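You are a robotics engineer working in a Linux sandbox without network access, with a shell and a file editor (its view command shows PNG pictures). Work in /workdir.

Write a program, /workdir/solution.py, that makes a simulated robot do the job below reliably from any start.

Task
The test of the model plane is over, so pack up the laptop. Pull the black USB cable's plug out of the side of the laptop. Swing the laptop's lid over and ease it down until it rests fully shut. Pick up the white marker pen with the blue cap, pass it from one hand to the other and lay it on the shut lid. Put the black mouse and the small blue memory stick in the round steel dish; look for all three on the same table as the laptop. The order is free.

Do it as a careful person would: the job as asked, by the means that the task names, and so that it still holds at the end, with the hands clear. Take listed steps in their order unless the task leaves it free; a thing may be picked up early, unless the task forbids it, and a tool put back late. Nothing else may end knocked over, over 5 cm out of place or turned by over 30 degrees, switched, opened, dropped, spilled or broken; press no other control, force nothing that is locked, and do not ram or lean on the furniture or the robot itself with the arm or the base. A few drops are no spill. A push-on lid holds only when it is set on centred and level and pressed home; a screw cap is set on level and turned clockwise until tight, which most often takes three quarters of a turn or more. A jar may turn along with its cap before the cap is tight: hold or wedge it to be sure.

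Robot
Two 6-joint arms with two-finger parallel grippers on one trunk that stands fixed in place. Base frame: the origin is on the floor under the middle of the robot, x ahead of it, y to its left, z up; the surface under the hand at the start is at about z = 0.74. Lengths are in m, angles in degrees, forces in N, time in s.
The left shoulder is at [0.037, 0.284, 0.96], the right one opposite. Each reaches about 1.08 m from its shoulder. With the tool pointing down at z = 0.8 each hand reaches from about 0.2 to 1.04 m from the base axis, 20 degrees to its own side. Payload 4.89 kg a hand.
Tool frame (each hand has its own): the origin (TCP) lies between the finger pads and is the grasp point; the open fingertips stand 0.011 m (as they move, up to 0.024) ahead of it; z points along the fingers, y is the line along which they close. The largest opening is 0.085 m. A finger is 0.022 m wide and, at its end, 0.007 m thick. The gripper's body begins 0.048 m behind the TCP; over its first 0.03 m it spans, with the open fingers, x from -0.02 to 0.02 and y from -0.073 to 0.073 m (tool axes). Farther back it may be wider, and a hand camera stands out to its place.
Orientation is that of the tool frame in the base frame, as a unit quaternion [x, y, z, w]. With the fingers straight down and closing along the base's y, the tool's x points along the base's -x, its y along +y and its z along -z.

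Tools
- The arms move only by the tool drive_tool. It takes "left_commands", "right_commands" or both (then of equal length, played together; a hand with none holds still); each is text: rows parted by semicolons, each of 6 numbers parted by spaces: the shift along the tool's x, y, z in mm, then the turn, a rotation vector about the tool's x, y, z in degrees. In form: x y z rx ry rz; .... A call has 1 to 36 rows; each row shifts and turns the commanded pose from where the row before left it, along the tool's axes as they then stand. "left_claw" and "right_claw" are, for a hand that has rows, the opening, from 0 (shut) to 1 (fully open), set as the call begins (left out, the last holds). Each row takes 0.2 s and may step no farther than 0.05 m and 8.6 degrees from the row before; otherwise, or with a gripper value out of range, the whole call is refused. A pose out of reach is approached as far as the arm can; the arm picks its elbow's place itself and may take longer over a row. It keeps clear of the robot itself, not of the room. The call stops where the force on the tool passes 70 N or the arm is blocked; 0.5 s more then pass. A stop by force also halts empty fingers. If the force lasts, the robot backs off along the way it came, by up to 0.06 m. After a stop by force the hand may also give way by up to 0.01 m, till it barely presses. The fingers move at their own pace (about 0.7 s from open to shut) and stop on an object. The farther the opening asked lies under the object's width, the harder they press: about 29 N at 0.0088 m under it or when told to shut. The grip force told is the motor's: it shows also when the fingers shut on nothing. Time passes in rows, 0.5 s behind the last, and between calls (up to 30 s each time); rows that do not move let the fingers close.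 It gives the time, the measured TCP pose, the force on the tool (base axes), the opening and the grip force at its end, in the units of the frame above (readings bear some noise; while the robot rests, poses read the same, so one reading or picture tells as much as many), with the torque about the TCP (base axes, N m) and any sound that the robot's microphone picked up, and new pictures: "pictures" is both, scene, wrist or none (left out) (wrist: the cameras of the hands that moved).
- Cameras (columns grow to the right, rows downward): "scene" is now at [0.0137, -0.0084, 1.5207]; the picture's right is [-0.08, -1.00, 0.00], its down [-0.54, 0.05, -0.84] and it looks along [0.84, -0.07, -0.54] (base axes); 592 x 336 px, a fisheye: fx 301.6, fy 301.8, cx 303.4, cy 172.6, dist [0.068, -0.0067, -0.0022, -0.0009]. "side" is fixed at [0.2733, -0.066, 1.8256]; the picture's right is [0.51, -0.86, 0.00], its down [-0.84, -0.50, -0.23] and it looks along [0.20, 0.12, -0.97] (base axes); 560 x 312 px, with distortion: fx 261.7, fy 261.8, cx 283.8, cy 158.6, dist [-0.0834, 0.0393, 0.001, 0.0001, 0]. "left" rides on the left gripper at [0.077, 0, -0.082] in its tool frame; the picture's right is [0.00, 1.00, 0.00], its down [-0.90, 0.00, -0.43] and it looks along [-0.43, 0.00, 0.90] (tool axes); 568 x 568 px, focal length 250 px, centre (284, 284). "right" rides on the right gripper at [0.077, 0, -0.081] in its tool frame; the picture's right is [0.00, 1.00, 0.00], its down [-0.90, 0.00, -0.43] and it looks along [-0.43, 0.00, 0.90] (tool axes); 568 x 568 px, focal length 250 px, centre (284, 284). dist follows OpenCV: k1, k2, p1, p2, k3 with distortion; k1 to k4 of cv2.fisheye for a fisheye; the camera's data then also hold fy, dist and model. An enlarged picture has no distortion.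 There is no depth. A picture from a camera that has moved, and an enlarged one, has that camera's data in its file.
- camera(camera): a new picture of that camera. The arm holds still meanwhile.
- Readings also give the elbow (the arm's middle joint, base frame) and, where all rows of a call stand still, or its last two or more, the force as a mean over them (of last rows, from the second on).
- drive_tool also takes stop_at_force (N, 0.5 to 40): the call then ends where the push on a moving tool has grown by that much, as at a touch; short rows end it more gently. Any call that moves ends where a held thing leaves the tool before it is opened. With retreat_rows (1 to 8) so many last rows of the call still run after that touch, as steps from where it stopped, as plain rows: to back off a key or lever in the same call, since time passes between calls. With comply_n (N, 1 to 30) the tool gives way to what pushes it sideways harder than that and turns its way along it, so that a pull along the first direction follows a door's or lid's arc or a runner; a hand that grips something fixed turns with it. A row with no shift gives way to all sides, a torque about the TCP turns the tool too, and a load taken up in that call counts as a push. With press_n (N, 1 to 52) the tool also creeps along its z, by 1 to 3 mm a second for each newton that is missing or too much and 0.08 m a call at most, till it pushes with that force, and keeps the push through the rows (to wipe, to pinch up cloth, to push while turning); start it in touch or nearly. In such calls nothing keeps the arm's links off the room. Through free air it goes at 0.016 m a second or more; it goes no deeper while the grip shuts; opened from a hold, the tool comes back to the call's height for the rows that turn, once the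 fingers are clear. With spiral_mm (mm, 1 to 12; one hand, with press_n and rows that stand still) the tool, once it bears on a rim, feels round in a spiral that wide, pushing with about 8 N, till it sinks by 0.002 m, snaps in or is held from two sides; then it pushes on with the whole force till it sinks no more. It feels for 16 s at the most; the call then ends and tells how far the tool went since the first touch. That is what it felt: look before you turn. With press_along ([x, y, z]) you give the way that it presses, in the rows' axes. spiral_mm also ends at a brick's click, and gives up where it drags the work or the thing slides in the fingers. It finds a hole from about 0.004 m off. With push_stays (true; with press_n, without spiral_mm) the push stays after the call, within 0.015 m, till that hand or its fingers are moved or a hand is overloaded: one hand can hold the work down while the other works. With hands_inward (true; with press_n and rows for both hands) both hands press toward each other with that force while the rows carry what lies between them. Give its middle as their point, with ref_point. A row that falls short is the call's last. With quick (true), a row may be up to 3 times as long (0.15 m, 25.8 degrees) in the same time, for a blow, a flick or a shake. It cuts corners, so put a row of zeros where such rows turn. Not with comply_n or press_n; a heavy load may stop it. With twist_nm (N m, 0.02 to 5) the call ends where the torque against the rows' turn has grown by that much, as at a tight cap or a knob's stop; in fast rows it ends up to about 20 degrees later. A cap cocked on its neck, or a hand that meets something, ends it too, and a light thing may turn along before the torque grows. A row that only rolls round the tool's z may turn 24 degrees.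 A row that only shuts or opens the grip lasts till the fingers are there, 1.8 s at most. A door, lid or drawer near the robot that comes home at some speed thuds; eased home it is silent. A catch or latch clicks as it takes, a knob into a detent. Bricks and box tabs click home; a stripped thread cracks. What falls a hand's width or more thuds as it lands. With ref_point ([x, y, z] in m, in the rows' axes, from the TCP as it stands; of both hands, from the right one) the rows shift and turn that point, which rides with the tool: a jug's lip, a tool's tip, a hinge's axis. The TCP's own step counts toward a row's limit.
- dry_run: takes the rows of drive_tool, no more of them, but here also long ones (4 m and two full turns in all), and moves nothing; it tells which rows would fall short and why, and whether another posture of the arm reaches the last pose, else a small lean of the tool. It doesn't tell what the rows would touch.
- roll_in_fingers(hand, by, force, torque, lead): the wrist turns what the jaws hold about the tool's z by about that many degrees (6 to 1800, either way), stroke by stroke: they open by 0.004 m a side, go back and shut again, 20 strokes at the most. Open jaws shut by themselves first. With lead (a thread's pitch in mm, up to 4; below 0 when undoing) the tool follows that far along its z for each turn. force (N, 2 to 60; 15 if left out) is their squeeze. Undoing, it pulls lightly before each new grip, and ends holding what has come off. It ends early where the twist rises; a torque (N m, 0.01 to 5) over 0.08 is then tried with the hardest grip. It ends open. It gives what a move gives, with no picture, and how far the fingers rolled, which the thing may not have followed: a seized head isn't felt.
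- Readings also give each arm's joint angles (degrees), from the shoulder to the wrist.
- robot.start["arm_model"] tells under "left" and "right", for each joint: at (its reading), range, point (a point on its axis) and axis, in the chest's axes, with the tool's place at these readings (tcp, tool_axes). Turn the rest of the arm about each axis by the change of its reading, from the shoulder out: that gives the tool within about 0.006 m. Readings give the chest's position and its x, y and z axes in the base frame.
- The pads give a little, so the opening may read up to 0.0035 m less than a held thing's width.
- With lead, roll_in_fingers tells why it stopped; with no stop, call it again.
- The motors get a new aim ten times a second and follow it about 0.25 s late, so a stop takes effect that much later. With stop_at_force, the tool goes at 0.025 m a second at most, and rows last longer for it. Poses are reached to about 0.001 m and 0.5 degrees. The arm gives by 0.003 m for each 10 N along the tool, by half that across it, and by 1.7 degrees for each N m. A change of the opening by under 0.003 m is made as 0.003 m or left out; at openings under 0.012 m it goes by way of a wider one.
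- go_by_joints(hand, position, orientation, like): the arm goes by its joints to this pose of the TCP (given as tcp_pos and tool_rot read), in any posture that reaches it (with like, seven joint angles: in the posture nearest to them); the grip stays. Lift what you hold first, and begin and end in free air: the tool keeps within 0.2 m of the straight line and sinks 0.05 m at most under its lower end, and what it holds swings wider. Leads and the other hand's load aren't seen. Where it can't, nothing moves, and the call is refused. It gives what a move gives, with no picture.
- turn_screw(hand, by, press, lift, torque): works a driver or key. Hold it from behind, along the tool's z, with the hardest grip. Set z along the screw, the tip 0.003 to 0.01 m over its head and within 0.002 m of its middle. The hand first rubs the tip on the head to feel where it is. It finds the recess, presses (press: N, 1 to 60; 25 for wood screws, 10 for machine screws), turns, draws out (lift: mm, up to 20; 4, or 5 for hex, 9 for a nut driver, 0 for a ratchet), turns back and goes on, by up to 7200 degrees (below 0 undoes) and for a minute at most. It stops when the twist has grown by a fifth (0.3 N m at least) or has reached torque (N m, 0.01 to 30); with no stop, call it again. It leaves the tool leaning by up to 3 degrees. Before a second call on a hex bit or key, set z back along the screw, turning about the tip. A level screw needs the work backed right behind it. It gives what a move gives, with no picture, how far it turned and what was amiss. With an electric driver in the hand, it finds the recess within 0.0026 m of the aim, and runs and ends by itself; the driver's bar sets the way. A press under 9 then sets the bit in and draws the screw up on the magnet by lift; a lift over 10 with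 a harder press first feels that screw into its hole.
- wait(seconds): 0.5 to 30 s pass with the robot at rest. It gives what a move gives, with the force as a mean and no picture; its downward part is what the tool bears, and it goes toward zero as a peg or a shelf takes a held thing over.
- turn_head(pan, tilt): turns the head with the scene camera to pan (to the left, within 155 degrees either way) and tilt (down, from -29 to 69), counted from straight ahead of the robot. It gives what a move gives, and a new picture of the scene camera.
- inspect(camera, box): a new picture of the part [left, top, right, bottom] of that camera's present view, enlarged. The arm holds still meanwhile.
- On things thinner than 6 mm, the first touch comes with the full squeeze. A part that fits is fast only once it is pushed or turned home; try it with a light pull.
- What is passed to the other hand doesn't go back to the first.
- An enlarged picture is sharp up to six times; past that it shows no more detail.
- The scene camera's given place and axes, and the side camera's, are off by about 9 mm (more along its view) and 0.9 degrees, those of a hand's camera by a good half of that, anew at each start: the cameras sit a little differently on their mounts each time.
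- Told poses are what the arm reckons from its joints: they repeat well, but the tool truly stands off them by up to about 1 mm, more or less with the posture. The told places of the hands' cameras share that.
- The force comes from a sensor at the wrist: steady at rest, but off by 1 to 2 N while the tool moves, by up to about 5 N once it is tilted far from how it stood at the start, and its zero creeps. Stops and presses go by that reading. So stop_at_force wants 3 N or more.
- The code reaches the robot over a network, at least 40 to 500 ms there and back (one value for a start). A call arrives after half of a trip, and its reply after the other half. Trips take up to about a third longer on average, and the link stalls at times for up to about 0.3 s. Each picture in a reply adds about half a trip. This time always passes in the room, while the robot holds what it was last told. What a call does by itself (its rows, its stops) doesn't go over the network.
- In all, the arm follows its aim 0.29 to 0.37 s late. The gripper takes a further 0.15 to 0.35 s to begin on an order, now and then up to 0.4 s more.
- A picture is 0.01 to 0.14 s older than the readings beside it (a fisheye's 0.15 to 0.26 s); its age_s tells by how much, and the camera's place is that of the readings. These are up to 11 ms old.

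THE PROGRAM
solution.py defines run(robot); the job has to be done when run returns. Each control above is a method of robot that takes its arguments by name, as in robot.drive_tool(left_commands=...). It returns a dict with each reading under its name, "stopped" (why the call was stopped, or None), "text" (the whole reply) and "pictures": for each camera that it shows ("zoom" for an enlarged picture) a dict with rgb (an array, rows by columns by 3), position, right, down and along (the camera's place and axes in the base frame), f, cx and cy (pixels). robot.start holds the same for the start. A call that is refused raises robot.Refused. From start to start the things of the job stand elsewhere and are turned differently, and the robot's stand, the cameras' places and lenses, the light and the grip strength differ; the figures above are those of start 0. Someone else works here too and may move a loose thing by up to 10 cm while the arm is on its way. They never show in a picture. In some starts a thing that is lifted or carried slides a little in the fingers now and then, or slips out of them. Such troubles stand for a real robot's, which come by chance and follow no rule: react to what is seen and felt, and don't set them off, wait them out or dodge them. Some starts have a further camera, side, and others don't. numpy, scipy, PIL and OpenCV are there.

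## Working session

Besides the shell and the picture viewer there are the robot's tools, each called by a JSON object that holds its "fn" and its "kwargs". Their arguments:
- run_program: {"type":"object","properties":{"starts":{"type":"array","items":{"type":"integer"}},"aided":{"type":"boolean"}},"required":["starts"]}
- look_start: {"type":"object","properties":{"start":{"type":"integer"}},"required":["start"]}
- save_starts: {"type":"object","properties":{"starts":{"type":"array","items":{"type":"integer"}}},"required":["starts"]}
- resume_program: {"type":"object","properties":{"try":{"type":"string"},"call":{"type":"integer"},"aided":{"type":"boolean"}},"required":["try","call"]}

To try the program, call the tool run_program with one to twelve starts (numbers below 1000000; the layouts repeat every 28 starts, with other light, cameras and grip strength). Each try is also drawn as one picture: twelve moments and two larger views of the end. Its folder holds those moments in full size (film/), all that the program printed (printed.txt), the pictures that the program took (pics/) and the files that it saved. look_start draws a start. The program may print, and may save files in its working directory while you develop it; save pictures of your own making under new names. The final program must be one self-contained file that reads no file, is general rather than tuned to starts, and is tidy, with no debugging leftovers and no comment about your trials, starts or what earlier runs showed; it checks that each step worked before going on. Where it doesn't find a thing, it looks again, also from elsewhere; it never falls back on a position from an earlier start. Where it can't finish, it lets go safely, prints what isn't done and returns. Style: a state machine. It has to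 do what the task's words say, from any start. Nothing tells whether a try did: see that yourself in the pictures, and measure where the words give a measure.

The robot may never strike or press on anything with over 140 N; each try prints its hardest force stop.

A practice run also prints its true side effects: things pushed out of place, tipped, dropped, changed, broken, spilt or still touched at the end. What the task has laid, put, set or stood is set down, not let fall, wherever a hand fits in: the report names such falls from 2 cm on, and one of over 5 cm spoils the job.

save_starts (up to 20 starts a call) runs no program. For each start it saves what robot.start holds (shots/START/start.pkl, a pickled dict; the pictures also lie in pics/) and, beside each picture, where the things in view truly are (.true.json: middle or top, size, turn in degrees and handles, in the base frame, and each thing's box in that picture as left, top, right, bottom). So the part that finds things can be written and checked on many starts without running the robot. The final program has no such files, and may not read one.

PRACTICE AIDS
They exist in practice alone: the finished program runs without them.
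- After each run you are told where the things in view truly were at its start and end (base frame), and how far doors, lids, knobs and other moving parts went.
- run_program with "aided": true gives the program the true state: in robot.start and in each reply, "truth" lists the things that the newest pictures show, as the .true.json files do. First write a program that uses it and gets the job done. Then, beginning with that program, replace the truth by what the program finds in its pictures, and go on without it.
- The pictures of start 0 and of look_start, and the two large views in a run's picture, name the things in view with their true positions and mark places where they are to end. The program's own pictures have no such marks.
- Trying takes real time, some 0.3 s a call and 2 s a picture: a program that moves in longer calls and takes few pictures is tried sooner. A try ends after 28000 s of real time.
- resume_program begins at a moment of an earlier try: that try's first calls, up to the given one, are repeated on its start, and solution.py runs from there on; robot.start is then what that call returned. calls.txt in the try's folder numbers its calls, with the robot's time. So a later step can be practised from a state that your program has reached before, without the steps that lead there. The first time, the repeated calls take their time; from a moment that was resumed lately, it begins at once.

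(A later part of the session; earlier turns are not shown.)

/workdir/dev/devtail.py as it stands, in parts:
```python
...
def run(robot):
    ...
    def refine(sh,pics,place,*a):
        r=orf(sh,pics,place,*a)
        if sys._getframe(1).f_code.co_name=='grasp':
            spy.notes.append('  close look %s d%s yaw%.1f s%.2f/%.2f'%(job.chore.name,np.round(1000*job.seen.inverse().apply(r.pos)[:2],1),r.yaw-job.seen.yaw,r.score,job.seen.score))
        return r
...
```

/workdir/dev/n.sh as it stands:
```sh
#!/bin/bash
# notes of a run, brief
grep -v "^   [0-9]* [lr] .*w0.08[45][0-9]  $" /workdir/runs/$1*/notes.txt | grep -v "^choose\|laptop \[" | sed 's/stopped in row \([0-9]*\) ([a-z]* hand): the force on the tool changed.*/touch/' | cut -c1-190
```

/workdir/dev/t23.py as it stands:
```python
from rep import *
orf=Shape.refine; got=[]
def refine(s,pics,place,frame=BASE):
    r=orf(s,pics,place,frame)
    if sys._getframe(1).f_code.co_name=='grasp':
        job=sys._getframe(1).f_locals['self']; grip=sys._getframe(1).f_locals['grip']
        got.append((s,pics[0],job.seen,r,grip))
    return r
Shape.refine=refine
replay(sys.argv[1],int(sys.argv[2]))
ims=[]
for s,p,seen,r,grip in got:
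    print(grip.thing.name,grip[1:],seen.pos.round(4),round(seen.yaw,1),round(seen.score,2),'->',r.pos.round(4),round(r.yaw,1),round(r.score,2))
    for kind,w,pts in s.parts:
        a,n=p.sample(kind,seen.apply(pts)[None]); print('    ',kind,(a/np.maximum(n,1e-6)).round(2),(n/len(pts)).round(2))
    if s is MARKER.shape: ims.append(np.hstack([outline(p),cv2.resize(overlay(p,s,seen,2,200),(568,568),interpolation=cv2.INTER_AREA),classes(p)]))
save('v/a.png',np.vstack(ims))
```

{"fn": "run_program", "kwargs": {"starts": [175,178,179,180,181,182,186]}}

```text
start 175: the program ran to its end; ended at 430 s after 215 calls; force stops 0; side effects: none; picture: runs/015_start175/film.png
truly, at the start (base frame, m): large data plug middle [0.613, -0.117, 0.748], turned 0.0 degrees; laptop lid middle [0.687, 0.053, 0.859], turned to 108.0 degrees (shut 0.0, open 130.0); marker pen middle [0.52, 0.25, 0.749], turned -180.0 degrees; laptop middle [0.545, 0.053, 0.747], turned 90.0 degrees; wireless mouse middle [0.486, -0.241, 0.758], turned 69.0 degrees; dish top [0.978, -0.107, 0.754], turned -94.0 degrees; usb stick middle [0.45, -0.34, 0.744], turned 90.0 degrees; steel parts dish middle [0.978, -0.107, 0.761], turned -94.0 degrees; right mouse button middle [0.504, -0.222, 0.764], slid to -0.0 (shut 0.0, open 0.001); left mouse button middle [0.485, -0.215, 0.764], slid to -0.0 (shut 0.0, open 0.001); servo power cable middle [0.571, -0.222, 0.746]; usb data cable middle [0.595, -0.216, 0.746]; soldering station plug middle [0.472, 0.35, 0.818], turned 90.0 degrees; white jumper wire middle [0.597, -0.2, 0.741]; blue jumper wire middle [0.597, -0.192, 0.741]; right arrow key middle [0.535, -0.077, 0.756], slid to -0.0 (shut 0.0, open 0.001)
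truly, at the end (base frame, m): large data plug middle [0.615, -0.145, 0.746], turned -5.0 degrees; laptop lid middle [0.545, 0.054, 0.76], turned to -0.0 degrees (shut 0.0, open 130.0); marker pen middle [0.546, 0.041, 0.77], turned -177.0 degrees; laptop middle [0.545, 0.054, 0.747], turned 90.0 degrees; wireless mouse middle [0.964, -0.096, 0.772], turned 35.0 degrees; dish top [0.978, -0.107, 0.754], turned -94.0 degrees; usb stick middle [0.996, -0.139, 0.758], turned 35.0 degrees; steel parts dish middle [0.978, -0.107, 0.761], turned -94.0 degrees; soldering station plug middle [0.472, 0.35, 0.818], turned 90.0 degrees; short flat screwdriver middle [0.462, -0.491, 0.747], turned 98.0 degrees; long cross-head screwdriver middle [0.449, -0.483, 0.748], turned 98.0 degrees; short cross-head screwdriver middle [0.472, -0.485, 0.747], turned 98.0 degrees; hot glue gun cord middle [0.544, 0.584, 0.748]; narrow flat screwdriver middle [0.482, -0.476, 0.748], turned 98.0 degrees; left aileron middle [0.557, -0.465, 0.768], turned to -0.0 degrees (shut 0.0, open 30.0); wide flat screwdriver middle [0.494, -0.474, 0.748], turned 98.0 degrees
truly, parts that move: laptop lid turns from 0 (shut) to 130 (open) degrees: 108 at the start, -0 to 108 on the way, -0 at the end; right mouse button slides from 0 (shut) to 1 (open) mm: -0 at the start, -0 to -0 on the way, -0 at the end; left mouse button slides from 0 (shut) to 1 (open) mm: -0 at the start, -0 to -0 on the way, -0 at the end; right arrow key slides from 0 (shut) to 1 (open) mm: -0 at the start, -0 to -0 on the way, -0 at the end; left aileron turns from 0 (shut) to 30 (open) degrees: -0 at the start, -0 to -0 on the way, -0 at the end; screwdriver case lid turns from 0 (shut) to 180 (open) degrees: 180 at the start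, 180 to 180 on the way, 180 at the end; multimeter dial turns from -60 (shut) to 60 (open) degrees: -60 at the start, -60 to -60 on the way, -60 at the end; seven key slides from 0 (shut) to 1 (open) mm: -0 at the start, -0 to -0 on the way, -0 at the end
The laptop is packed up.

start 178: the program ran to its end; ended at 426 s after 215 calls; force stops 0; side effects: none; picture: runs/015_start178/film.png
truly, at the start (base frame, m): large data plug middle [0.546, -0.104, 0.748], turned 7.0 degrees; laptop lid middle [0.597, 0.075, 0.859], turned to 108.1 degrees (shut 0.0, open 130.0); marker pen middle [0.45, 0.434, 0.749], turned -94.0 degrees; laptop middle [0.456, 0.057, 0.747], turned 97.0 degrees; wireless mouse middle [0.436, -0.241, 0.758], turned 69.0 degrees; dish top [0.959, -0.116, 0.754], turned -97.0 degrees; usb stick middle [0.4, -0.34, 0.744], turned 90.0 degrees; steel parts dish middle [0.959, -0.116, 0.761], turned -97.0 degrees; small data plug middle [0.612, -0.279, 0.754], turned -159.0 degrees; cross servo horn middle [0.599, -0.232, 0.742], turned 130.0 degrees; power bank middle [0.684, -0.193, 0.748], turned 87.0 degrees; servo power plug middle [0.602, -0.178, 0.748], turned -93.0 degrees; cross servo horn middle [0.57, -0.258, 0.742], turned 112.0 degrees; usb data cable middle [0.542, -0.21, 0.746]; servo power cable middle [0.521, -0.222, 0.746]; right aileron middle [0.784, -0.362, 0.765], turned to -0.0 degrees (shut 0.0, open 30.0)
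truly, at the end (base frame, m): large data plug middle [0.548, -0.132, 0.745], turned 2.0 degrees; laptop lid middle [0.456, 0.057, 0.76], turned to -0.0 degrees (shut 0.0, open 130.0); marker pen middle [0.458, 0.059, 0.77], turned -170.0 degrees; laptop middle [0.456, 0.057, 0.747], turned 97.0 degrees; wireless mouse middle [0.946, -0.105, 0.772], turned -146.0 degrees; dish top [0.959, -0.116, 0.754], turned -97.0 degrees; usb stick middle [0.976, -0.152, 0.758], turned 35.0 degrees; steel parts dish middle [0.959, -0.116, 0.761], turned -97.0 degrees; left aileron middle [0.507, -0.465, 0.768], turned to -0.0 degrees (shut 0.0, open 30.0); hot glue gun cord middle [0.494, 0.584, 0.748]; soldering station plug middle [0.422, 0.35, 0.818], turned 90.0 degrees; short flat screwdriver middle [0.412, -0.491, 0.747], turned 98.0 degrees; short cross-head screwdriver middle [0.422, -0.485, 0.747], turned 98.0 degrees; wide flat screwdriver middle [0.444, -0.474, 0.748], turned 98.0 degrees; narrow flat screwdriver middle [0.432, -0.476, 0.748], turned 98.0 degrees; long cross-head screwdriver middle [0.399, -0.483, 0.748], turned 98.0 degrees
truly, parts that move: laptop lid turns from 0 (shut) to 130 (open) degrees: 108.1 at the start, -0 to 108.1 on the way, -0 at the end; right aileron turns from 0 (shut) to 30 (open) degrees: -0 at the start, -0 to -0 on the way, -0 at the end; left aileron turns from 0 (shut) to 30 (open) degrees: -0 at the start, -0 to -0 on the way, -0 at the end; rudder turns from 0 (shut) to 30 (open) degrees: 0 at the start, 0 to 0 on the way, 0 at the end; multimeter dial turns from -60 (shut) to 60 (open) degrees: -60 at the start, -60 to -60 on the way, -60 at the end; space key slides from 0 (shut) to 1 (open) mm: -0 at the start, -0 to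 -0 on the way, -0 at the end; alt gr key slides from 0 (shut) to 1 (open) mm: -0 at the start, -0 to -0 on the way, -0 at the end; letter n key slides from 0 (shut) to 1 (open) mm: -0 at the start, -0 to -0 on the way, -0 at the end
The laptop is packed up.

start 179: the program ran to its end; ended at 488 s after 222 calls; force stops 0; side effects: none; picture: runs/015_start179/film.png
truly, at the start (base frame, m): large data plug middle [0.512, -0.073, 0.748], turned 4.0 degrees; laptop lid middle [0.575, 0.102, 0.859], turned to 108.1 degrees (shut 0.0, open 130.0); marker pen middle [0.388, 0.31, 0.749], turned -13.0 degrees; laptop middle [0.433, 0.093, 0.747], turned 94.0 degrees; wireless mouse middle [0.386, -0.191, 0.758], turned 69.0 degrees; dish top [0.994, -0.068, 0.754], turned 105.0 degrees; usb stick middle [0.35, -0.29, 0.744], turned 90.0 degrees; steel parts dish middle [0.994, -0.068, 0.761], turned 105.0 degrees; soldering station plug middle [0.372, 0.4, 0.818], turned 90.0 degrees; soldering station middle [0.535, 0.4, 0.786], turned 90.0 degrees; esc key middle [0.492, 0.231, 0.756], slid to -0.0 (shut 0.0, open 0.001); tab key middle [0.474, 0.225, 0.756], slid to -0.0 (shut 0.0, open 0.001); one key middle [0.493, 0.212, 0.756], slid to -0.0 (shut 0.0, open 0.001); caps key middle [0.455, 0.221, 0.756], slid to -0.0 (shut 0.0, open 0.001); letter q key middle [0.475, 0.201, 0.756], slid to -0.0 (shut 0.0, open 0.001); two key middle [0.495, 0.193, 0.756], slid to -0.0 (shut 0.0, open 0.001)
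truly, at the end (base frame, m): large data plug middle [0.518, -0.099, 0.746], turned -2.0 degrees; laptop lid middle [0.433, 0.093, 0.76], turned to -0.0 degrees (shut 0.0, open 130.0); marker pen middle [0.43, 0.094, 0.77], turned -175.0 degrees; laptop middle [0.433, 0.093, 0.747], turned 94.0 degrees; wireless mouse middle [0.985, -0.058, 0.772], turned -142.0 degrees; dish top [0.994, -0.068, 0.754], turned 105.0 degrees; usb stick middle [1.013, -0.1, 0.758], turned -143.0 degrees; steel parts dish middle [0.994, -0.068, 0.761], turned 105.0 degrees; soldering station plug middle [0.372, 0.4, 0.818], turned 90.0 degrees; rudder middle [0.665, -0.541, 0.834], turned to 0.0 degrees (shut 0.0, open 30.0); soldering iron middle [0.565, 0.52, 0.785], turned -180.0 degrees; hot glue gun cord middle [0.444, 0.634, 0.748]; left elevator middle [0.583, -0.571, 0.76], turned to -0.0 degrees (shut 0.0, open 30.0); soldering iron stand middle [0.54, 0.52, 0.77], turned 90.0 degrees; soldering station middle [0.535, 0.4, 0.786], turned 90.0 degrees; left aileron middle [0.457, -0.415, 0.768], turned to -0.0 degrees (shut 0.0, open 30.0)
truly, parts that move: laptop lid turns from 0 (shut) to 130 (open) degrees: 108.1 at the start, -0 to 108.1 on the way, -0 at the end; esc key slides from 0 (shut) to 1 (open) mm: -0 at the start, -0 to -0 on the way, -0 at the end; tab key slides from 0 (shut) to 1 (open) mm: -0 at the start, -0 to -0 on the way, -0 at the end; one key slides from 0 (shut) to 1 (open) mm: -0 at the start, -0 to -0 on the way, -0 at the end; caps key slides from 0 (shut) to 1 (open) mm: -0 at the start, -0 to -0 on the way, -0 at the end; letter q key slides from 0 (shut) to 1 (open) mm: -0 at the start, -0 to -0 on the way, -0 at the end; two key slides from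 0 (shut) to 1 (open) mm: -0 at the start, -0 to -0 on the way, -0 at the end; rudder turns from 0 (shut) to 30 (open) degrees: 0 at the start, 0 to 0 on the way, 0 at the end
The laptop is packed up.

start 180: the program ran to its end; ended at 1015 s after 450 calls; force stops 0; side effects: none; picture: runs/015_start180/film.png
truly, at the start (base frame, m): large data plug middle [0.503, -0.002, 0.748], turned 1.0 degrees; laptop lid middle [0.573, 0.17, 0.859], turned to 108.1 degrees (shut 0.0, open 130.0); marker pen middle [0.391, 0.36, 0.749], turned -174.0 degrees; laptop middle [0.431, 0.167, 0.747], turned 91.0 degrees; wireless mouse middle [0.336, -0.141, 0.758], turned 69.0 degrees; dish top [0.899, -0.001, 0.754], turned 91.0 degrees; usb stick middle [0.3, -0.24, 0.744], turned 90.0 degrees; steel parts dish middle [0.899, -0.001, 0.761], turned 91.0 degrees; small data plug middle [0.512, -0.179, 0.754], turned -159.0 degrees; soldering heat dial middle [0.553, 0.47, 0.788], turned to -100.0 degrees (shut -100.0, open 100.0); purple nine volt battery middle [0.6, 0.325, 0.764], turned 100.0 degrees; soldering station middle [0.485, 0.45, 0.786], turned 90.0 degrees; cross servo horn middle [0.499, -0.132, 0.742], turned 130.0 degrees; cross servo horn middle [0.47, -0.158, 0.742], turned 112.0 degrees; power bank middle [0.584, -0.093, 0.748], turned 87.0 degrees; servo power plug middle [0.502, -0.078, 0.748], turned -93.0 degrees
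truly, at the end (base frame, m): large data plug middle [0.503, -0.002, 0.748], turned 1.0 degrees; laptop lid middle [0.431, 0.167, 0.76], turned to -0.0 degrees (shut 0.0, open 130.0); marker pen middle [0.433, 0.161, 0.77], turned 180.0 degrees; laptop middle [0.431, 0.167, 0.747], turned 91.0 degrees; wireless mouse middle [0.886, 0.01, 0.772], turned -137.0 degrees; dish top [0.899, -0.001, 0.754], turned 91.0 degrees; usb stick middle [0.922, -0.03, 0.758], turned -138.0 degrees; steel parts dish middle [0.899, -0.001, 0.761], turned 91.0 degrees; rudder middle [0.615, -0.491, 0.834], turned to 0.0 degrees (shut 0.0, open 30.0); soldering iron middle [0.515, 0.57, 0.785], turned -180.0 degrees; hot glue gun plug middle [0.322, 0.7, 0.818], turned 90.0 degrees; soldering station plug middle [0.322, 0.45, 0.818], turned 90.0 degrees; soldering station middle [0.485, 0.45, 0.786], turned 90.0 degrees; left elevator middle [0.533, -0.521, 0.76], turned to -0.0 degrees (shut 0.0, open 30.0); soldering iron stand middle [0.49, 0.57, 0.77], turned 90.0 degrees; hot glue gun cord middle [0.394, 0.684, 0.748]
truly, parts that move: laptop lid turns from 0 (shut) to 130 (open) degrees: 108.1 at the start, -0 to 108.1 on the way, -0 at the end; soldering heat dial turns from -100 (shut) to 100 (open) degrees: -100 at the start, -100 to -100 on the way, -100 at the end; rudder turns from 0 (shut) to 30 (open) degrees: 0 at the start, 0 to 0 on the way, 0 at the end; left elevator turns from 0 (shut) to 30 (open) degrees: -0 at the start, -0 to -0 on the way, -0 at the end; left aileron turns from 0 (shut) to 30 (open) degrees: -0 at the start, -0 to -0 on the way, -0 at the end; semicolon key slides from 0 (shut) to 1 (open) mm: -0 at the start, -0 to -0 on the way, -0 at the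 end; letter l key slides from 0 (shut) to 1 (open) mm: -0 at the start, -0 to -0 on the way, -0 at the end; letter p key slides from 0 (shut) to 1 (open) mm: -0 at the start, -0 to -0 on the way, -0 at the end
GRASP: the memory stick no longer lies where it was
STOW: the memory stick slipped out of the right hand
GRASP: the plug no longer lies where it was
GRASP: the plug no longer lies where it was
GRASP: the plug no longer lies where it was
GRASP: the plug no longer lies where it was
GRASP: the plug no longer lies where it was
GRASP: the plug no longer lies where it was
GRASP: the plug no longer lies where it was
LIFT: the marker slipped out of the left hand
Not done: pull out the plug.

start 181: the program ran to its end; ended at 489 s after 222 calls; force stops 0; side effects: none; picture: runs/015_start181/film.png
truly, at the start (base frame, m): large data plug middle [0.563, -0.017, 0.748], turned 0.0 degrees; laptop lid middle [0.637, 0.153, 0.859], turned to 108.0 degrees (shut 0.0, open 130.0); marker pen middle [0.47, 0.35, 0.749], turned -180.0 degrees; laptop middle [0.495, 0.153, 0.747], turned 90.0 degrees; wireless mouse middle [0.436, -0.141, 0.758], turned 69.0 degrees; dish top [0.954, -0.02, 0.754], turned -87.0 degrees; usb stick middle [0.4, -0.24, 0.744], turned 90.0 degrees; steel parts dish middle [0.954, -0.02, 0.761], turned -87.0 degrees; small data plug middle [0.612, -0.179, 0.754], turned -159.0 degrees; left aileron middle [0.507, -0.365, 0.768], turned to -0.0 degrees (shut 0.0, open 30.0); letter x key middle [0.506, 0.225, 0.756], slid to -0.0 (shut 0.0, open 0.001); letter z key middle [0.506, 0.244, 0.756], slid to -0.0 (shut 0.0, open 0.001); letter s key middle [0.525, 0.234, 0.756], slid to -0.0 (shut 0.0, open 0.001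); letter d key middle [0.525, 0.216, 0.756], slid to -0.0 (shut 0.0, open 0.001); letter a key middle [0.525, 0.253, 0.756], slid to -0.0 (shut 0.0, open 0.001); alt key middle [0.485, 0.227, 0.756], slid to -0.0 (shut 0.0, open 0.001)
truly, at the end (base frame, m): large data plug middle [0.566, -0.045, 0.746], turned -6.0 degrees; laptop lid middle [0.495, 0.153, 0.76], turned to -0.0 degrees (shut 0.0, open 130.0); marker pen middle [0.501, 0.149, 0.77], turned -178.0 degrees; laptop middle [0.495, 0.153, 0.747], turned 90.0 degrees; wireless mouse middle [0.94, -0.012, 0.772], turned 40.0 degrees; dish top [0.954, -0.02, 0.754], turned -87.0 degrees; usb stick middle [0.98, -0.049, 0.758], turned -150.0 degrees; steel parts dish middle [0.954, -0.02, 0.761], turned -87.0 degrees; hot glue gun plug middle [0.422, 0.7, 0.818], turned 90.0 degrees; soldering station plug middle [0.422, 0.45, 0.818], turned 90.0 degrees; soldering station middle [0.585, 0.45, 0.786], turned 90.0 degrees; soldering iron middle [0.615, 0.57, 0.785], turned -180.0 degrees; hot glue gun cord middle [0.494, 0.684, 0.748]; soldering station cord middle [0.469, 0.445, 0.752]; soldering iron stand middle [0.59, 0.57, 0.77], turned 90.0 degrees; rudder middle [0.715, -0.491, 0.834], turned to 0.0 degrees (shut 0.0, open 30.0)
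truly, parts that move: laptop lid turns from 0 (shut) to 130 (open) degrees: 108 at the start, -0 to 108 on the way, -0 at the end; left aileron turns from 0 (shut) to 30 (open) degrees: -0 at the start, -0 to -0 on the way, -0 at the end; letter x key slides from 0 (shut) to 1 (open) mm: -0 at the start, -0 to -0 on the way, -0 at the end; letter z key slides from 0 (shut) to 1 (open) mm: -0 at the start, -0 to -0 on the way, -0 at the end; letter s key slides from 0 (shut) to 1 (open) mm: -0 at the start, -0 to -0 on the way, -0 at the end; letter d key slides from 0 (shut) to 1 (open) mm: -0 at the start, -0 to -0 on the way, -0 at the end; letter a key slides from 0 (shut) to 1 (open) mm: -0 at the start, -0 to -0 on the way, -0 at the end; alt key slides from 0 (shut) to 1 (open) mm: -0 at the start, -0 to -0 on the way, -0 at the end
STOW: the memory stick slipped out of the right hand
The laptop is packed up.

start 182: the program ran to its end; ended at 426 s after 215 calls; force stops 0; side effects: none; picture: runs/015_start182/film.png
truly, at the start (base frame, m): large data plug middle [0.563, -0.117, 0.748], turned 0.0 degrees; laptop lid middle [0.637, 0.053, 0.859], turned to 108.0 degrees (shut 0.0, open 130.0); marker pen middle [0.47, 0.25, 0.749], turned -180.0 degrees; laptop middle [0.495, 0.053, 0.747], turned 90.0 degrees; wireless mouse middle [0.436, -0.241, 0.758], turned 69.0 degrees; dish top [1.025, -0.096, 0.754], turned 96.0 degrees; usb stick middle [0.4, -0.34, 0.744], turned 90.0 degrees; steel parts dish middle [1.025, -0.096, 0.761], turned 96.0 degrees; soldering station plug middle [0.422, 0.35, 0.818], turned 90.0 degrees; caps key middle [0.525, 0.18, 0.756], slid to -0.0 (shut 0.0, open 0.001); tab key middle [0.544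, 0.183, 0.756], slid to -0.0 (shut 0.0, open 0.001); shift key middle [0.506, 0.175, 0.756], slid to -0.0 (shut 0.0, open 0.001); esc key middle [0.563, 0.187, 0.756], slid to -0.0 (shut 0.0, open 0.001); letter q key middle [0.544, 0.159, 0.756], slid to -0.0 (shut 0.0, open 0.001); letter a key middle [0.525, 0.153, 0.756], slid to -0.0 (shut 0.0, open 0.001); ctrl key middle [0.485, 0.185, 0.756], slid to -0.0 (shut 0.0, open 0.001)
truly, at the end (base frame, m): large data plug middle [0.564, -0.145, 0.746], turned -5.0 degrees; laptop lid middle [0.495, 0.053, 0.76], turned to -0.0 degrees (shut 0.0, open 130.0); marker pen middle [0.503, 0.039, 0.77], turned 180.0 degrees; laptop middle [0.495, 0.053, 0.747], turned 90.0 degrees; wireless mouse middle [1.012, -0.084, 0.772], turned -146.0 degrees; dish top [1.025, -0.096, 0.754], turned 96.0 degrees; usb stick middle [1.043, -0.13, 0.758], turned 34.0 degrees; steel parts dish middle [1.025, -0.096, 0.761], turned 96.0 degrees; left aileron middle [0.507, -0.465, 0.768], turned to -0.0 degrees (shut 0.0, open 30.0); hot glue gun cord middle [0.494, 0.584, 0.748]; soldering station plug middle [0.422, 0.35, 0.818], turned 90.0 degrees; short flat screwdriver middle [0.412, -0.491, 0.747], turned 98.0 degrees; short cross-head screwdriver middle [0.422, -0.485, 0.747], turned 98.0 degrees; wide flat screwdriver middle [0.444, -0.474, 0.748], turned 98.0 degrees; narrow flat screwdriver middle [0.432, -0.476, 0.748], turned 98.0 degrees; long cross-head screwdriver middle [0.399, -0.483, 0.748], turned 98.0 degrees
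truly, parts that move: laptop lid turns from 0 (shut) to 130 (open) degrees: 108 at the start, -0 to 108 on the way, -0 at the end; caps key slides from 0 (shut) to 1 (open) mm: -0 at the start, -0 to -0 on the way, -0 at the end; tab key slides from 0 (shut) to 1 (open) mm: -0 at the start, -0 to -0 on the way, -0 at the end; shift key slides from 0 (shut) to 1 (open) mm: -0 at the start, -0 to -0 on the way, -0 at the end; esc key slides from 0 (shut) to 1 (open) mm: -0 at the start, -0 to -0 on the way, -0 at the end; letter q key slides from 0 (shut) to 1 (open) mm: -0 at the start, -0 to -0 on the way, -0 at the end; letter a key slides from 0 (shut) to 1 (open) mm: -0 at the start, -0 to -0 on the way, -0 at the end; ctrl key slides from 0 (shut) to 1 (open) mm: -0 at the start, -0 to -0 on the way, -0 at the end
The laptop is packed up.

start 186: the program ran to its end; ended at 422 s after 215 calls; force stops 0; side effects: none; picture: runs/015_start186/film.png
truly, at the start (base frame, m): large data plug middle [0.613, -0.067, 0.748], turned 0.0 degrees; laptop lid middle [0.687, 0.103, 0.859], turned to 108.0 degrees (shut 0.0, open 130.0); marker pen middle [0.475, 0.316, 0.749], turned 4.0 degrees; laptop middle [0.545, 0.103, 0.747], turned 90.0 degrees; wireless mouse middle [0.486, -0.191, 0.758], turned 69.0 degrees; dish top [1.005, -0.045, 0.754], turned 89.0 degrees; usb stick middle [0.45, -0.29, 0.744], turned 90.0 degrees; steel parts dish middle [1.005, -0.045, 0.761], turned 89.0 degrees; soldering station plug middle [0.472, 0.4, 0.818], turned 90.0 degrees; fn key middle [0.535, 0.215, 0.756], slid to -0.0 (shut 0.0, open 0.001); ctrl key middle [0.535, 0.235, 0.756], slid to -0.0 (shut 0.0, open 0.001); menu key middle [0.535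, 0.196, 0.756], slid to -0.0 (shut 0.0, open 0.001); shift key middle [0.556, 0.225, 0.756], slid to -0.0 (shut 0.0, open 0.001); alt key middle [0.535, 0.177, 0.756], slid to -0.0 (shut 0.0, open 0.001); letter z key middle [0.556, 0.194, 0.756], slid to -0.0 (shut 0.0, open 0.001); caps key middle [0.575, 0.23, 0.756], slid to -0.0 (shut 0.0, open 0.001)
truly, at the end (base frame, m): large data plug middle [0.616, -0.095, 0.746], turned -6.0 degrees; laptop lid middle [0.545, 0.103, 0.76], turned to -0.0 degrees (shut 0.0, open 130.0); marker pen middle [0.542, 0.102, 0.772], turned 0.0 degrees; laptop middle [0.545, 0.103, 0.747], turned 90.0 degrees; wireless mouse middle [0.992, -0.035, 0.772], turned 38.0 degrees; dish top [1.005, -0.045, 0.754], turned 89.0 degrees; usb stick middle [1.026, -0.075, 0.758], turned 38.0 degrees; steel parts dish middle [1.005, -0.045, 0.761], turned 89.0 degrees; soldering station plug middle [0.472, 0.4, 0.818], turned 90.0 degrees; hot glue gun cord middle [0.544, 0.634, 0.748]; short flat screwdriver middle [0.462, -0.441, 0.747], turned 98.0 degrees; long cross-head screwdriver middle [0.449, -0.433, 0.748], turned 98.0 degrees; short cross-head screwdriver middle [0.472, -0.435, 0.747], turned 98.0 degrees; narrow flat screwdriver middle [0.482, -0.426, 0.748], turned 98.0 degrees; wide flat screwdriver middle [0.494, -0.424, 0.748], turned 98.0 degrees; left aileron middle [0.557, -0.415, 0.768], turned to -0.0 degrees (shut 0.0, open 30.0)
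truly, parts that move: laptop lid turns from 0 (shut) to 130 (open) degrees: 108 at the start, -0 to 108 on the way, -0 at the end; fn key slides from 0 (shut) to 1 (open) mm: -0 at the start, -0 to -0 on the way, -0 at the end; ctrl key slides from 0 (shut) to 1 (open) mm: -0 at the start, -0 to -0 on the way, -0 at the end; menu key slides from 0 (shut) to 1 (open) mm: -0 at the start, -0 to -0 on the way, -0 at the end; shift key slides from 0 (shut) to 1 (open) mm: -0 at the start, -0 to -0 on the way, -0 at the end; alt key slides from 0 (shut) to 1 (open) mm: -0 at the start, -0 to -0 on the way, -0 at the end; letter z key slides from 0 (shut) to 1 (open) mm: -0 at the start, -0 to -0 on the way, -0 at the end; caps key slides from 0 (shut) to 1 (open) mm: -0 at the start, -0 to -0 on the way, -0 at the end
The laptop is packed up.
```

```bash
cd /workdir/dev && grep -h "close look" ../runs/015_*/notes.txt | sed 's/  close look //' | sort -s -k1,2 | awk '{k=$1; a[k]=a[k] " |" substr($0,index($0,"d["))} END{for(k in a) print k, a[k]}' | sed 's/yaw/ /g; s/  */ /g'; echo; for r in 180 181; do ./n.sh 015_start$r | sed -n '/seen memory/,/seen mouse/p' | grep -v "^search\|^survey\|^recover" | head -44; echo; done
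```

```text
mouse |d[ 1.2 -0.3] -0.0 s0.96/0.94 |d[ 0.1 -0.2] -0.7 s0.95/0.94 |d[ 0.4 -0.4] -0.5 s0.96/0.94 |d[-0.1 -0.3] 0.0 s0.95/0.94 |d[-0.1 0.2] 0.7 s0.96/0.94 |d[-0.2 -0.1] -0.0 s0.94/0.94 |d[-0.3 0.1] 0.0 s0.95/0.94 |d[-0.3 0.1] -0.5 s0.95/0.94 |d[-0.9 -0.4] -0.2 s0.94/0.94 |d[-1. -0.1] -0.5 s0.95/0.94 |d[-1. 0.4] 0.5 s0.95/0.94 |d[-1.1 0.1] 1.5 s0.95/0.94 |d[0.1 0.3] 1.5 s0.96/0.94 |d[1.4 0.6] 1.5 s0.96/0.94
marker |d[ 0. -0.3] 0.2 s0.91/0.93 |d[-0. -0.3] 0.0 s0.89/0.91 |d[-0.3 0.3] 0.0 s0.91/0.93 |d[-0.4 -0.6] 0.0 s0.88/0.91 |d[-0.7 -0.2] 0.5 s0.89/0.91 |d[-0.7 -0.2] 0.7 s0.66/0.91 |d[-1.2 -0.3] 0.0 s0.67/0.93 |d[-1.3 0.3] 0.2 s0.67/0.93 |d[0.3 0.1] 0.2 s0.90/0.93 |d[0.5 0.4] 0.0 s0.91/0.93 |d[0.7 0.6] 0.0 s0.93/0.93 |d[0.7 0.6] 0.2 s0.92/0.93 |d[1.5 1.1] -0.5 s0.90/0.89 |d[1.8 1.4] -0.2 s0.89/0.89 |d[1.9 0. ] 0.5 s0.86/0.89 |d[1.9 0. ] 0.2 s0.89/0.89
memory |d[-0.9 0.3] 1.9 s0.93/0.89 |d[-1.2 -0. ] 1.4 s0.95/0.89 |d[0.6 0. ] -0.5 s0.93/0.90 |d[0.6 0. ] -0.5 s0.94/0.90 |d[ 1.2 -0.3] 0.0 s0.95/0.91 |d[ 0.9 -0.3] 0.5 s0.95/0.91 |d[-0.3 -0.6] -0.5 s0.94/0.90 |d[-70.6 74.4] -111.3 s0.22/0.90 |d[ 0. -0.6] -0.5 s0.93/0.91 |d[ 0. -0.6] -0.5 s0.95/0.91 |d[ 0.9 -0. ] 0.0 s0.93/0.88 |d[ 1.2 -0. ] 0.0 s0.94/0.88 |d[-0.3 0. ] 0.0 s0.94/0.90 |d[-0.6 0. ] -0.5 s0.94/0.90 |d[-0.3 -0. ] 0.0 s0.96/0.93 |d[-0.6 0.3] 0.5 s0.96/0.93
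plug |d[-0.4 0. ] 1.0 s0.97/0.95 |d[-0.7 -0. ] 0.0 s0.98/0.94 |d[-1.5 -0.4] 1.0 s0.98/0.95 |d[-11.2 0.5] 1.0 s0.90/0.94 |d[-11.6 0.9] 2.0 s0.90/0.94 |d[-2.6 0.3] 1.0 s0.97/0.95 |d[-2.6 0. ] 0.0 s0.96/0.94 |d[-3. -0.4] -1.0 s0.96/0.95 |d[-3. -0.2] 1.0 s0.96/0.95 |d[-3.4 -0.1] 1.0 s0.96/0.94 |d[-4.5 -0. ] 0.0 s0.96/0.95 |d[-5.3 0.2] 1.0 s0.95/0.95 |d[-6.7 0.1] 1.0 s0.92/0.94 |d[-6.7 0.5] 0.0 s0.92/0.94 |d[-8.2 0.1] 0.0 s0.92/0.94 |d[-8.6 0.9] 1.0 s0.92/0.94 |d[-8.6 0.1] -1.0 s0.92/0.94 |d[-8.6 0.1] 0.0 s0.92/0.94 |d[-9. 0.1] -1.0 s0.92/0.94 |d[0. 0.] 0.0 s0.99/0.95 |d[0. 0.] -1.0 s0.97/0.94

  seen memory stick [ 0.2974 -0.2474  0.74  ] 88 s0.90
  seen memory stick [ 0.2996 -0.2392  0.74  ] 90 s0.90
scout_dish call 35
grasp call 59
   60 r t136 p[0.2991, -0.2316, 0.8292] F[2.3, -0.5, 0.2] w0.0320  
  close look memory stick d[-0.3 -0.6] yaw-0.5 s0.94/0.90
   62 r t140 p[0.2999, -0.2331, 0.7884] F[1.9, -0.4, 0.4] w0.0320 G 
  close look memory stick d[-70.6  74.4] yaw-111.3 s0.22/0.90
  SETBACK the memory stick no longer lies where it was
   64 r t142 p[0.2999, -0.2331, 0.7884] F[1.8, -0.4, 0.6] w0.0408  
   65 r t144 p[0.3003, -0.2175, 0.8355] F[1.9, -0.4, -0.1] w0.0408  
   66 r t146 p[0.2998, -0.2175, 0.96] F[2.0, -0.1, 0.0] w0.0408  
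  seen memory stick [ 0.2734 -0.2101  0.74  ] 89 s0.90
  seen memory stick [ 0.2727 -0.2103  0.74  ] 90 s0.91
grasp call 87
   88 r t196 p[0.2728, -0.2036, 0.8275] F[2.1, 0.0, 0.5] w0.0317  
  close look memory stick d[ 0.  -0.6] yaw-0.5 s0.93/0.91
   90 r t201 p[0.2733, -0.2037, 0.7881] F[2.1, -0.5, 0.4] w0.0317 G 
  close look memory stick d[ 0.  -0.6] yaw-0.5 s0.95/0.91
   92 r t204 p[0.2733, -0.2038, 0.7688] F[2.1, 0.0, 0.4] w0.0317 G 
   93 r t205 p[0.2732, -0.2038, 0.7688] F[2.5, -0.1, 0.7] w0.0179  
  grip (np.float64(0.0), -35, 0, 0.032, 0.0)
lift call 93
   94 r t207 p[0.2733, -0.2035, 0.7803] F[2.2, 0.0, -0.4] w0.0179  
   95 r t211 p[0.4342, 0.0926, 0.8155] F[2.0, -0.1, 0.0] w0.0179  
stow call 95
   96 r t220 p[0.8998, -0.0446, 0.8306] F[-1.7, -0.8, -1.9] w0.0179  
   97 r t221 p[0.9128, -0.0481, 0.8302] F[-1.9, -1.3, -1.9] w0.0179  
   99 r t223 p[0.9151, -0.0364, 0.8307] F[-1.9, -1.6, -2.4] w0.0179  
   101 r t226 p[0.9155, -0.0354, 0.8011] F[-1.9, -1.6, -1.8] w0.0000 G stopped in row 11 (right hand): the held thing left the tool; the commanded pose is now the measured one
  SETBACK the memory stick slipped out of the right hand
   102 r t227 p[0.9155, -0.0354, 0.8011] F[-1.7, -1.4, -1.7] w0.0000  
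   103 r t229 p[0.9155, -0.0354, 0.8012] F[-1.6, -1.1, -1.8] w0.0099  
   104 r t231 p[0.9045, -0.0452, 0.8484] F[-1.9, -1.2, -2.4] w0.0099  
   105 r t233 p[0.9039, -0.0455, 0.9598] F[-1.6, -1.2, -2.0] w0.0099  
  seen memory stick [ 0.2727 -0.2103  0.74  ] 90 s0.91
verify call 108
  seen mouse [ 0.3364 -0.1378  0.74  ] 68 s0.95

  seen memory stick [ 0.3984 -0.2373  0.7625] 90 s0.84
  seen memory stick [ 0.4006 -0.2403  0.74  ] 90 s0.88
scout_dish call 35
grasp call 59
   60 r t131 p[0.3996, -0.2328, 0.828] F[1.3, -1.1, 0.5] w0.0316  
  close look memory stick d[ 0.9 -0. ] yaw0.0 s0.93/0.88
   62 r t135 p[0.3999, -0.2319, 0.7882] F[0.7, -0.5, 0.7] w0.0316 G 
  close look memory stick d[ 1.2 -0. ] yaw0.0 s0.94/0.88
   64 r t138 p[0.4003, -0.2312, 0.7682] F[0.5, -0.7, 0.5] w0.0316 G 
   65 r t139 p[0.4003, -0.2312, 0.7682] F[0.8, -0.8, 0.4] w0.0180  
  grip (np.float64(0.0), -35, 0, 0.032, 0.0)
lift call 65
   66 r t141 p[0.4005, -0.2309, 0.78] F[0.4, -0.4, 0.1] w0.0180  
   67 r t145 p[0.5011, 0.092, 0.8145] F[0.7, -0.6, 0.0] w0.0180  
stow call 67
   68 r t153 p[0.9475, -0.0458, 0.8391] F[1.2, 1.0, 0.6] w0.0180  
   69 r t154 p[0.9734, -0.054, 0.839] F[0.2, 1.4, 0.4] w0.0180  
   71 r t157 p[0.9717, -0.0539, 0.8191] F[0.0, 1.6, 1.2] w0.0000 G stopped in row 8 (right hand): the held thing left the tool; the commanded pose is now the measured one
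  SETBACK the memory stick slipped out of the right hand
   72 r t158 p[0.9715, -0.0539, 0.8192] F[-0.2, 1.4, 1.6] w0.0000  
   73 r t160 p[0.9715, -0.0539, 0.8192] F[0.1, 1.4, 1.5] w0.0100  
   74 r t162 p[0.96, -0.0635, 0.8663] F[0.7, 1.1, 0.1] w0.0100  
   75 r t163 p[0.9602, -0.0633, 0.9594] F[0.6, 1.1, 0.6] w0.0100  
  seen memory stick [ 0.4006 -0.2403  0.74  ] 90 s0.88
verify call 78
  seen mouse [ 0.4371 -0.1392  0.74  ] 69 s0.94
```

```bash
cd /workdir/dev && grep "close look plug" ../runs/015_*/notes.txt | sed 's/.*start//; s/.notes.txt:  close look plug//' | paste - - ; grep -n "close look plug" -B1 ../runs/015_start180/notes.txt | head -5 | cut -c1-100; sed -i 's/if s is MARKER.shape: ims/if s is eval(sys.argv[3]).shape: ims/; s/overlay(p,s,seen,2,200)/overlay(p,s,seen,5,80)/' t23.py; n=$(grep "close look plug" -A2 ../runs/015_start180/notes.txt | grep -m1 "recover call" | awk '{print $3}'); python3 t23.py 015_start180 $n PLUG | tail -8
```

```text
175 d[0. 0.] yaw0.0 s0.99/0.95	175 d[-3.  -0.4] yaw-1.0 s0.96/0.95
178 d[-2.6  0.3] yaw1.0 s0.97/0.95	178 d[-5.3  0.2] yaw1.0 s0.95/0.95
179 d[-0.4  0. ] yaw1.0 s0.97/0.95	179 d[-3.  -0.2] yaw1.0 s0.96/0.95
180 d[-8.2  0.1] yaw0.0 s0.92/0.94	180 d[-8.6  0.9] yaw1.0 s0.92/0.94
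180 d[-8.6  0.1] yaw-1.0 s0.92/0.94	180 d[-6.7  0.1] yaw1.0 s0.92/0.94
180 d[-11.6   0.9] yaw2.0 s0.90/0.94	180 d[-8.6  0.1] yaw0.0 s0.92/0.94
180 d[-6.7  0.5] yaw0.0 s0.92/0.94	180 d[-11.2   0.5] yaw1.0 s0.90/0.94
180 d[-9.   0.1] yaw-1.0 s0.92/0.94	181 d[0. 0.] yaw-1.0 s0.97/0.94
181 d[-2.6  0. ] yaw0.0 s0.96/0.94	182 d[-0.7 -0. ] yaw0.0 s0.98/0.94
182 d[-3.4 -0.1] yaw1.0 s0.96/0.94	186 d[-1.5 -0.4] yaw1.0 s0.98/0.95
186 d[-4.5 -0. ] yaw0.0 s0.96/0.95	
159-   171 r t395 p[0.5028, -0.0059, 0.8492] F[0.3, 0.1, -0.3] w0.0299  
160:  close look plug d[-8.2  0.1] yaw0.0 s0.92/0.94
--
185-   200 r t460 p[0.5031, -0.0062, 0.8485] F[-0.2, 0.0, -0.2] w0.0304  
186:  close look plug d[-8.6  0.9] yaw1.0 s0.92/0.94
mouse (np.float64(-0.007), -35, 0, 0.075, 0.0) [ 0.3366 -0.1384  0.74  ] 68.9 0.94 -> [ 0.3371 -0.1382  0.74  ] 68.4 0.96
     dark [0.91] [1.]
     dark [0.96] [1.]
     ground [0.97] [1.]
plug (np.float64(-0.005), 0, 0, 0.03, 0.0) [ 0.5028 -0.0014  0.7625] 90.8 0.94 -> [ 0.5028 -0.0096  0.7625] 90.8 0.92
     dark [0.62] [1.]
     dark [1.] [1.]
     not dark [0.86] [1.]
```

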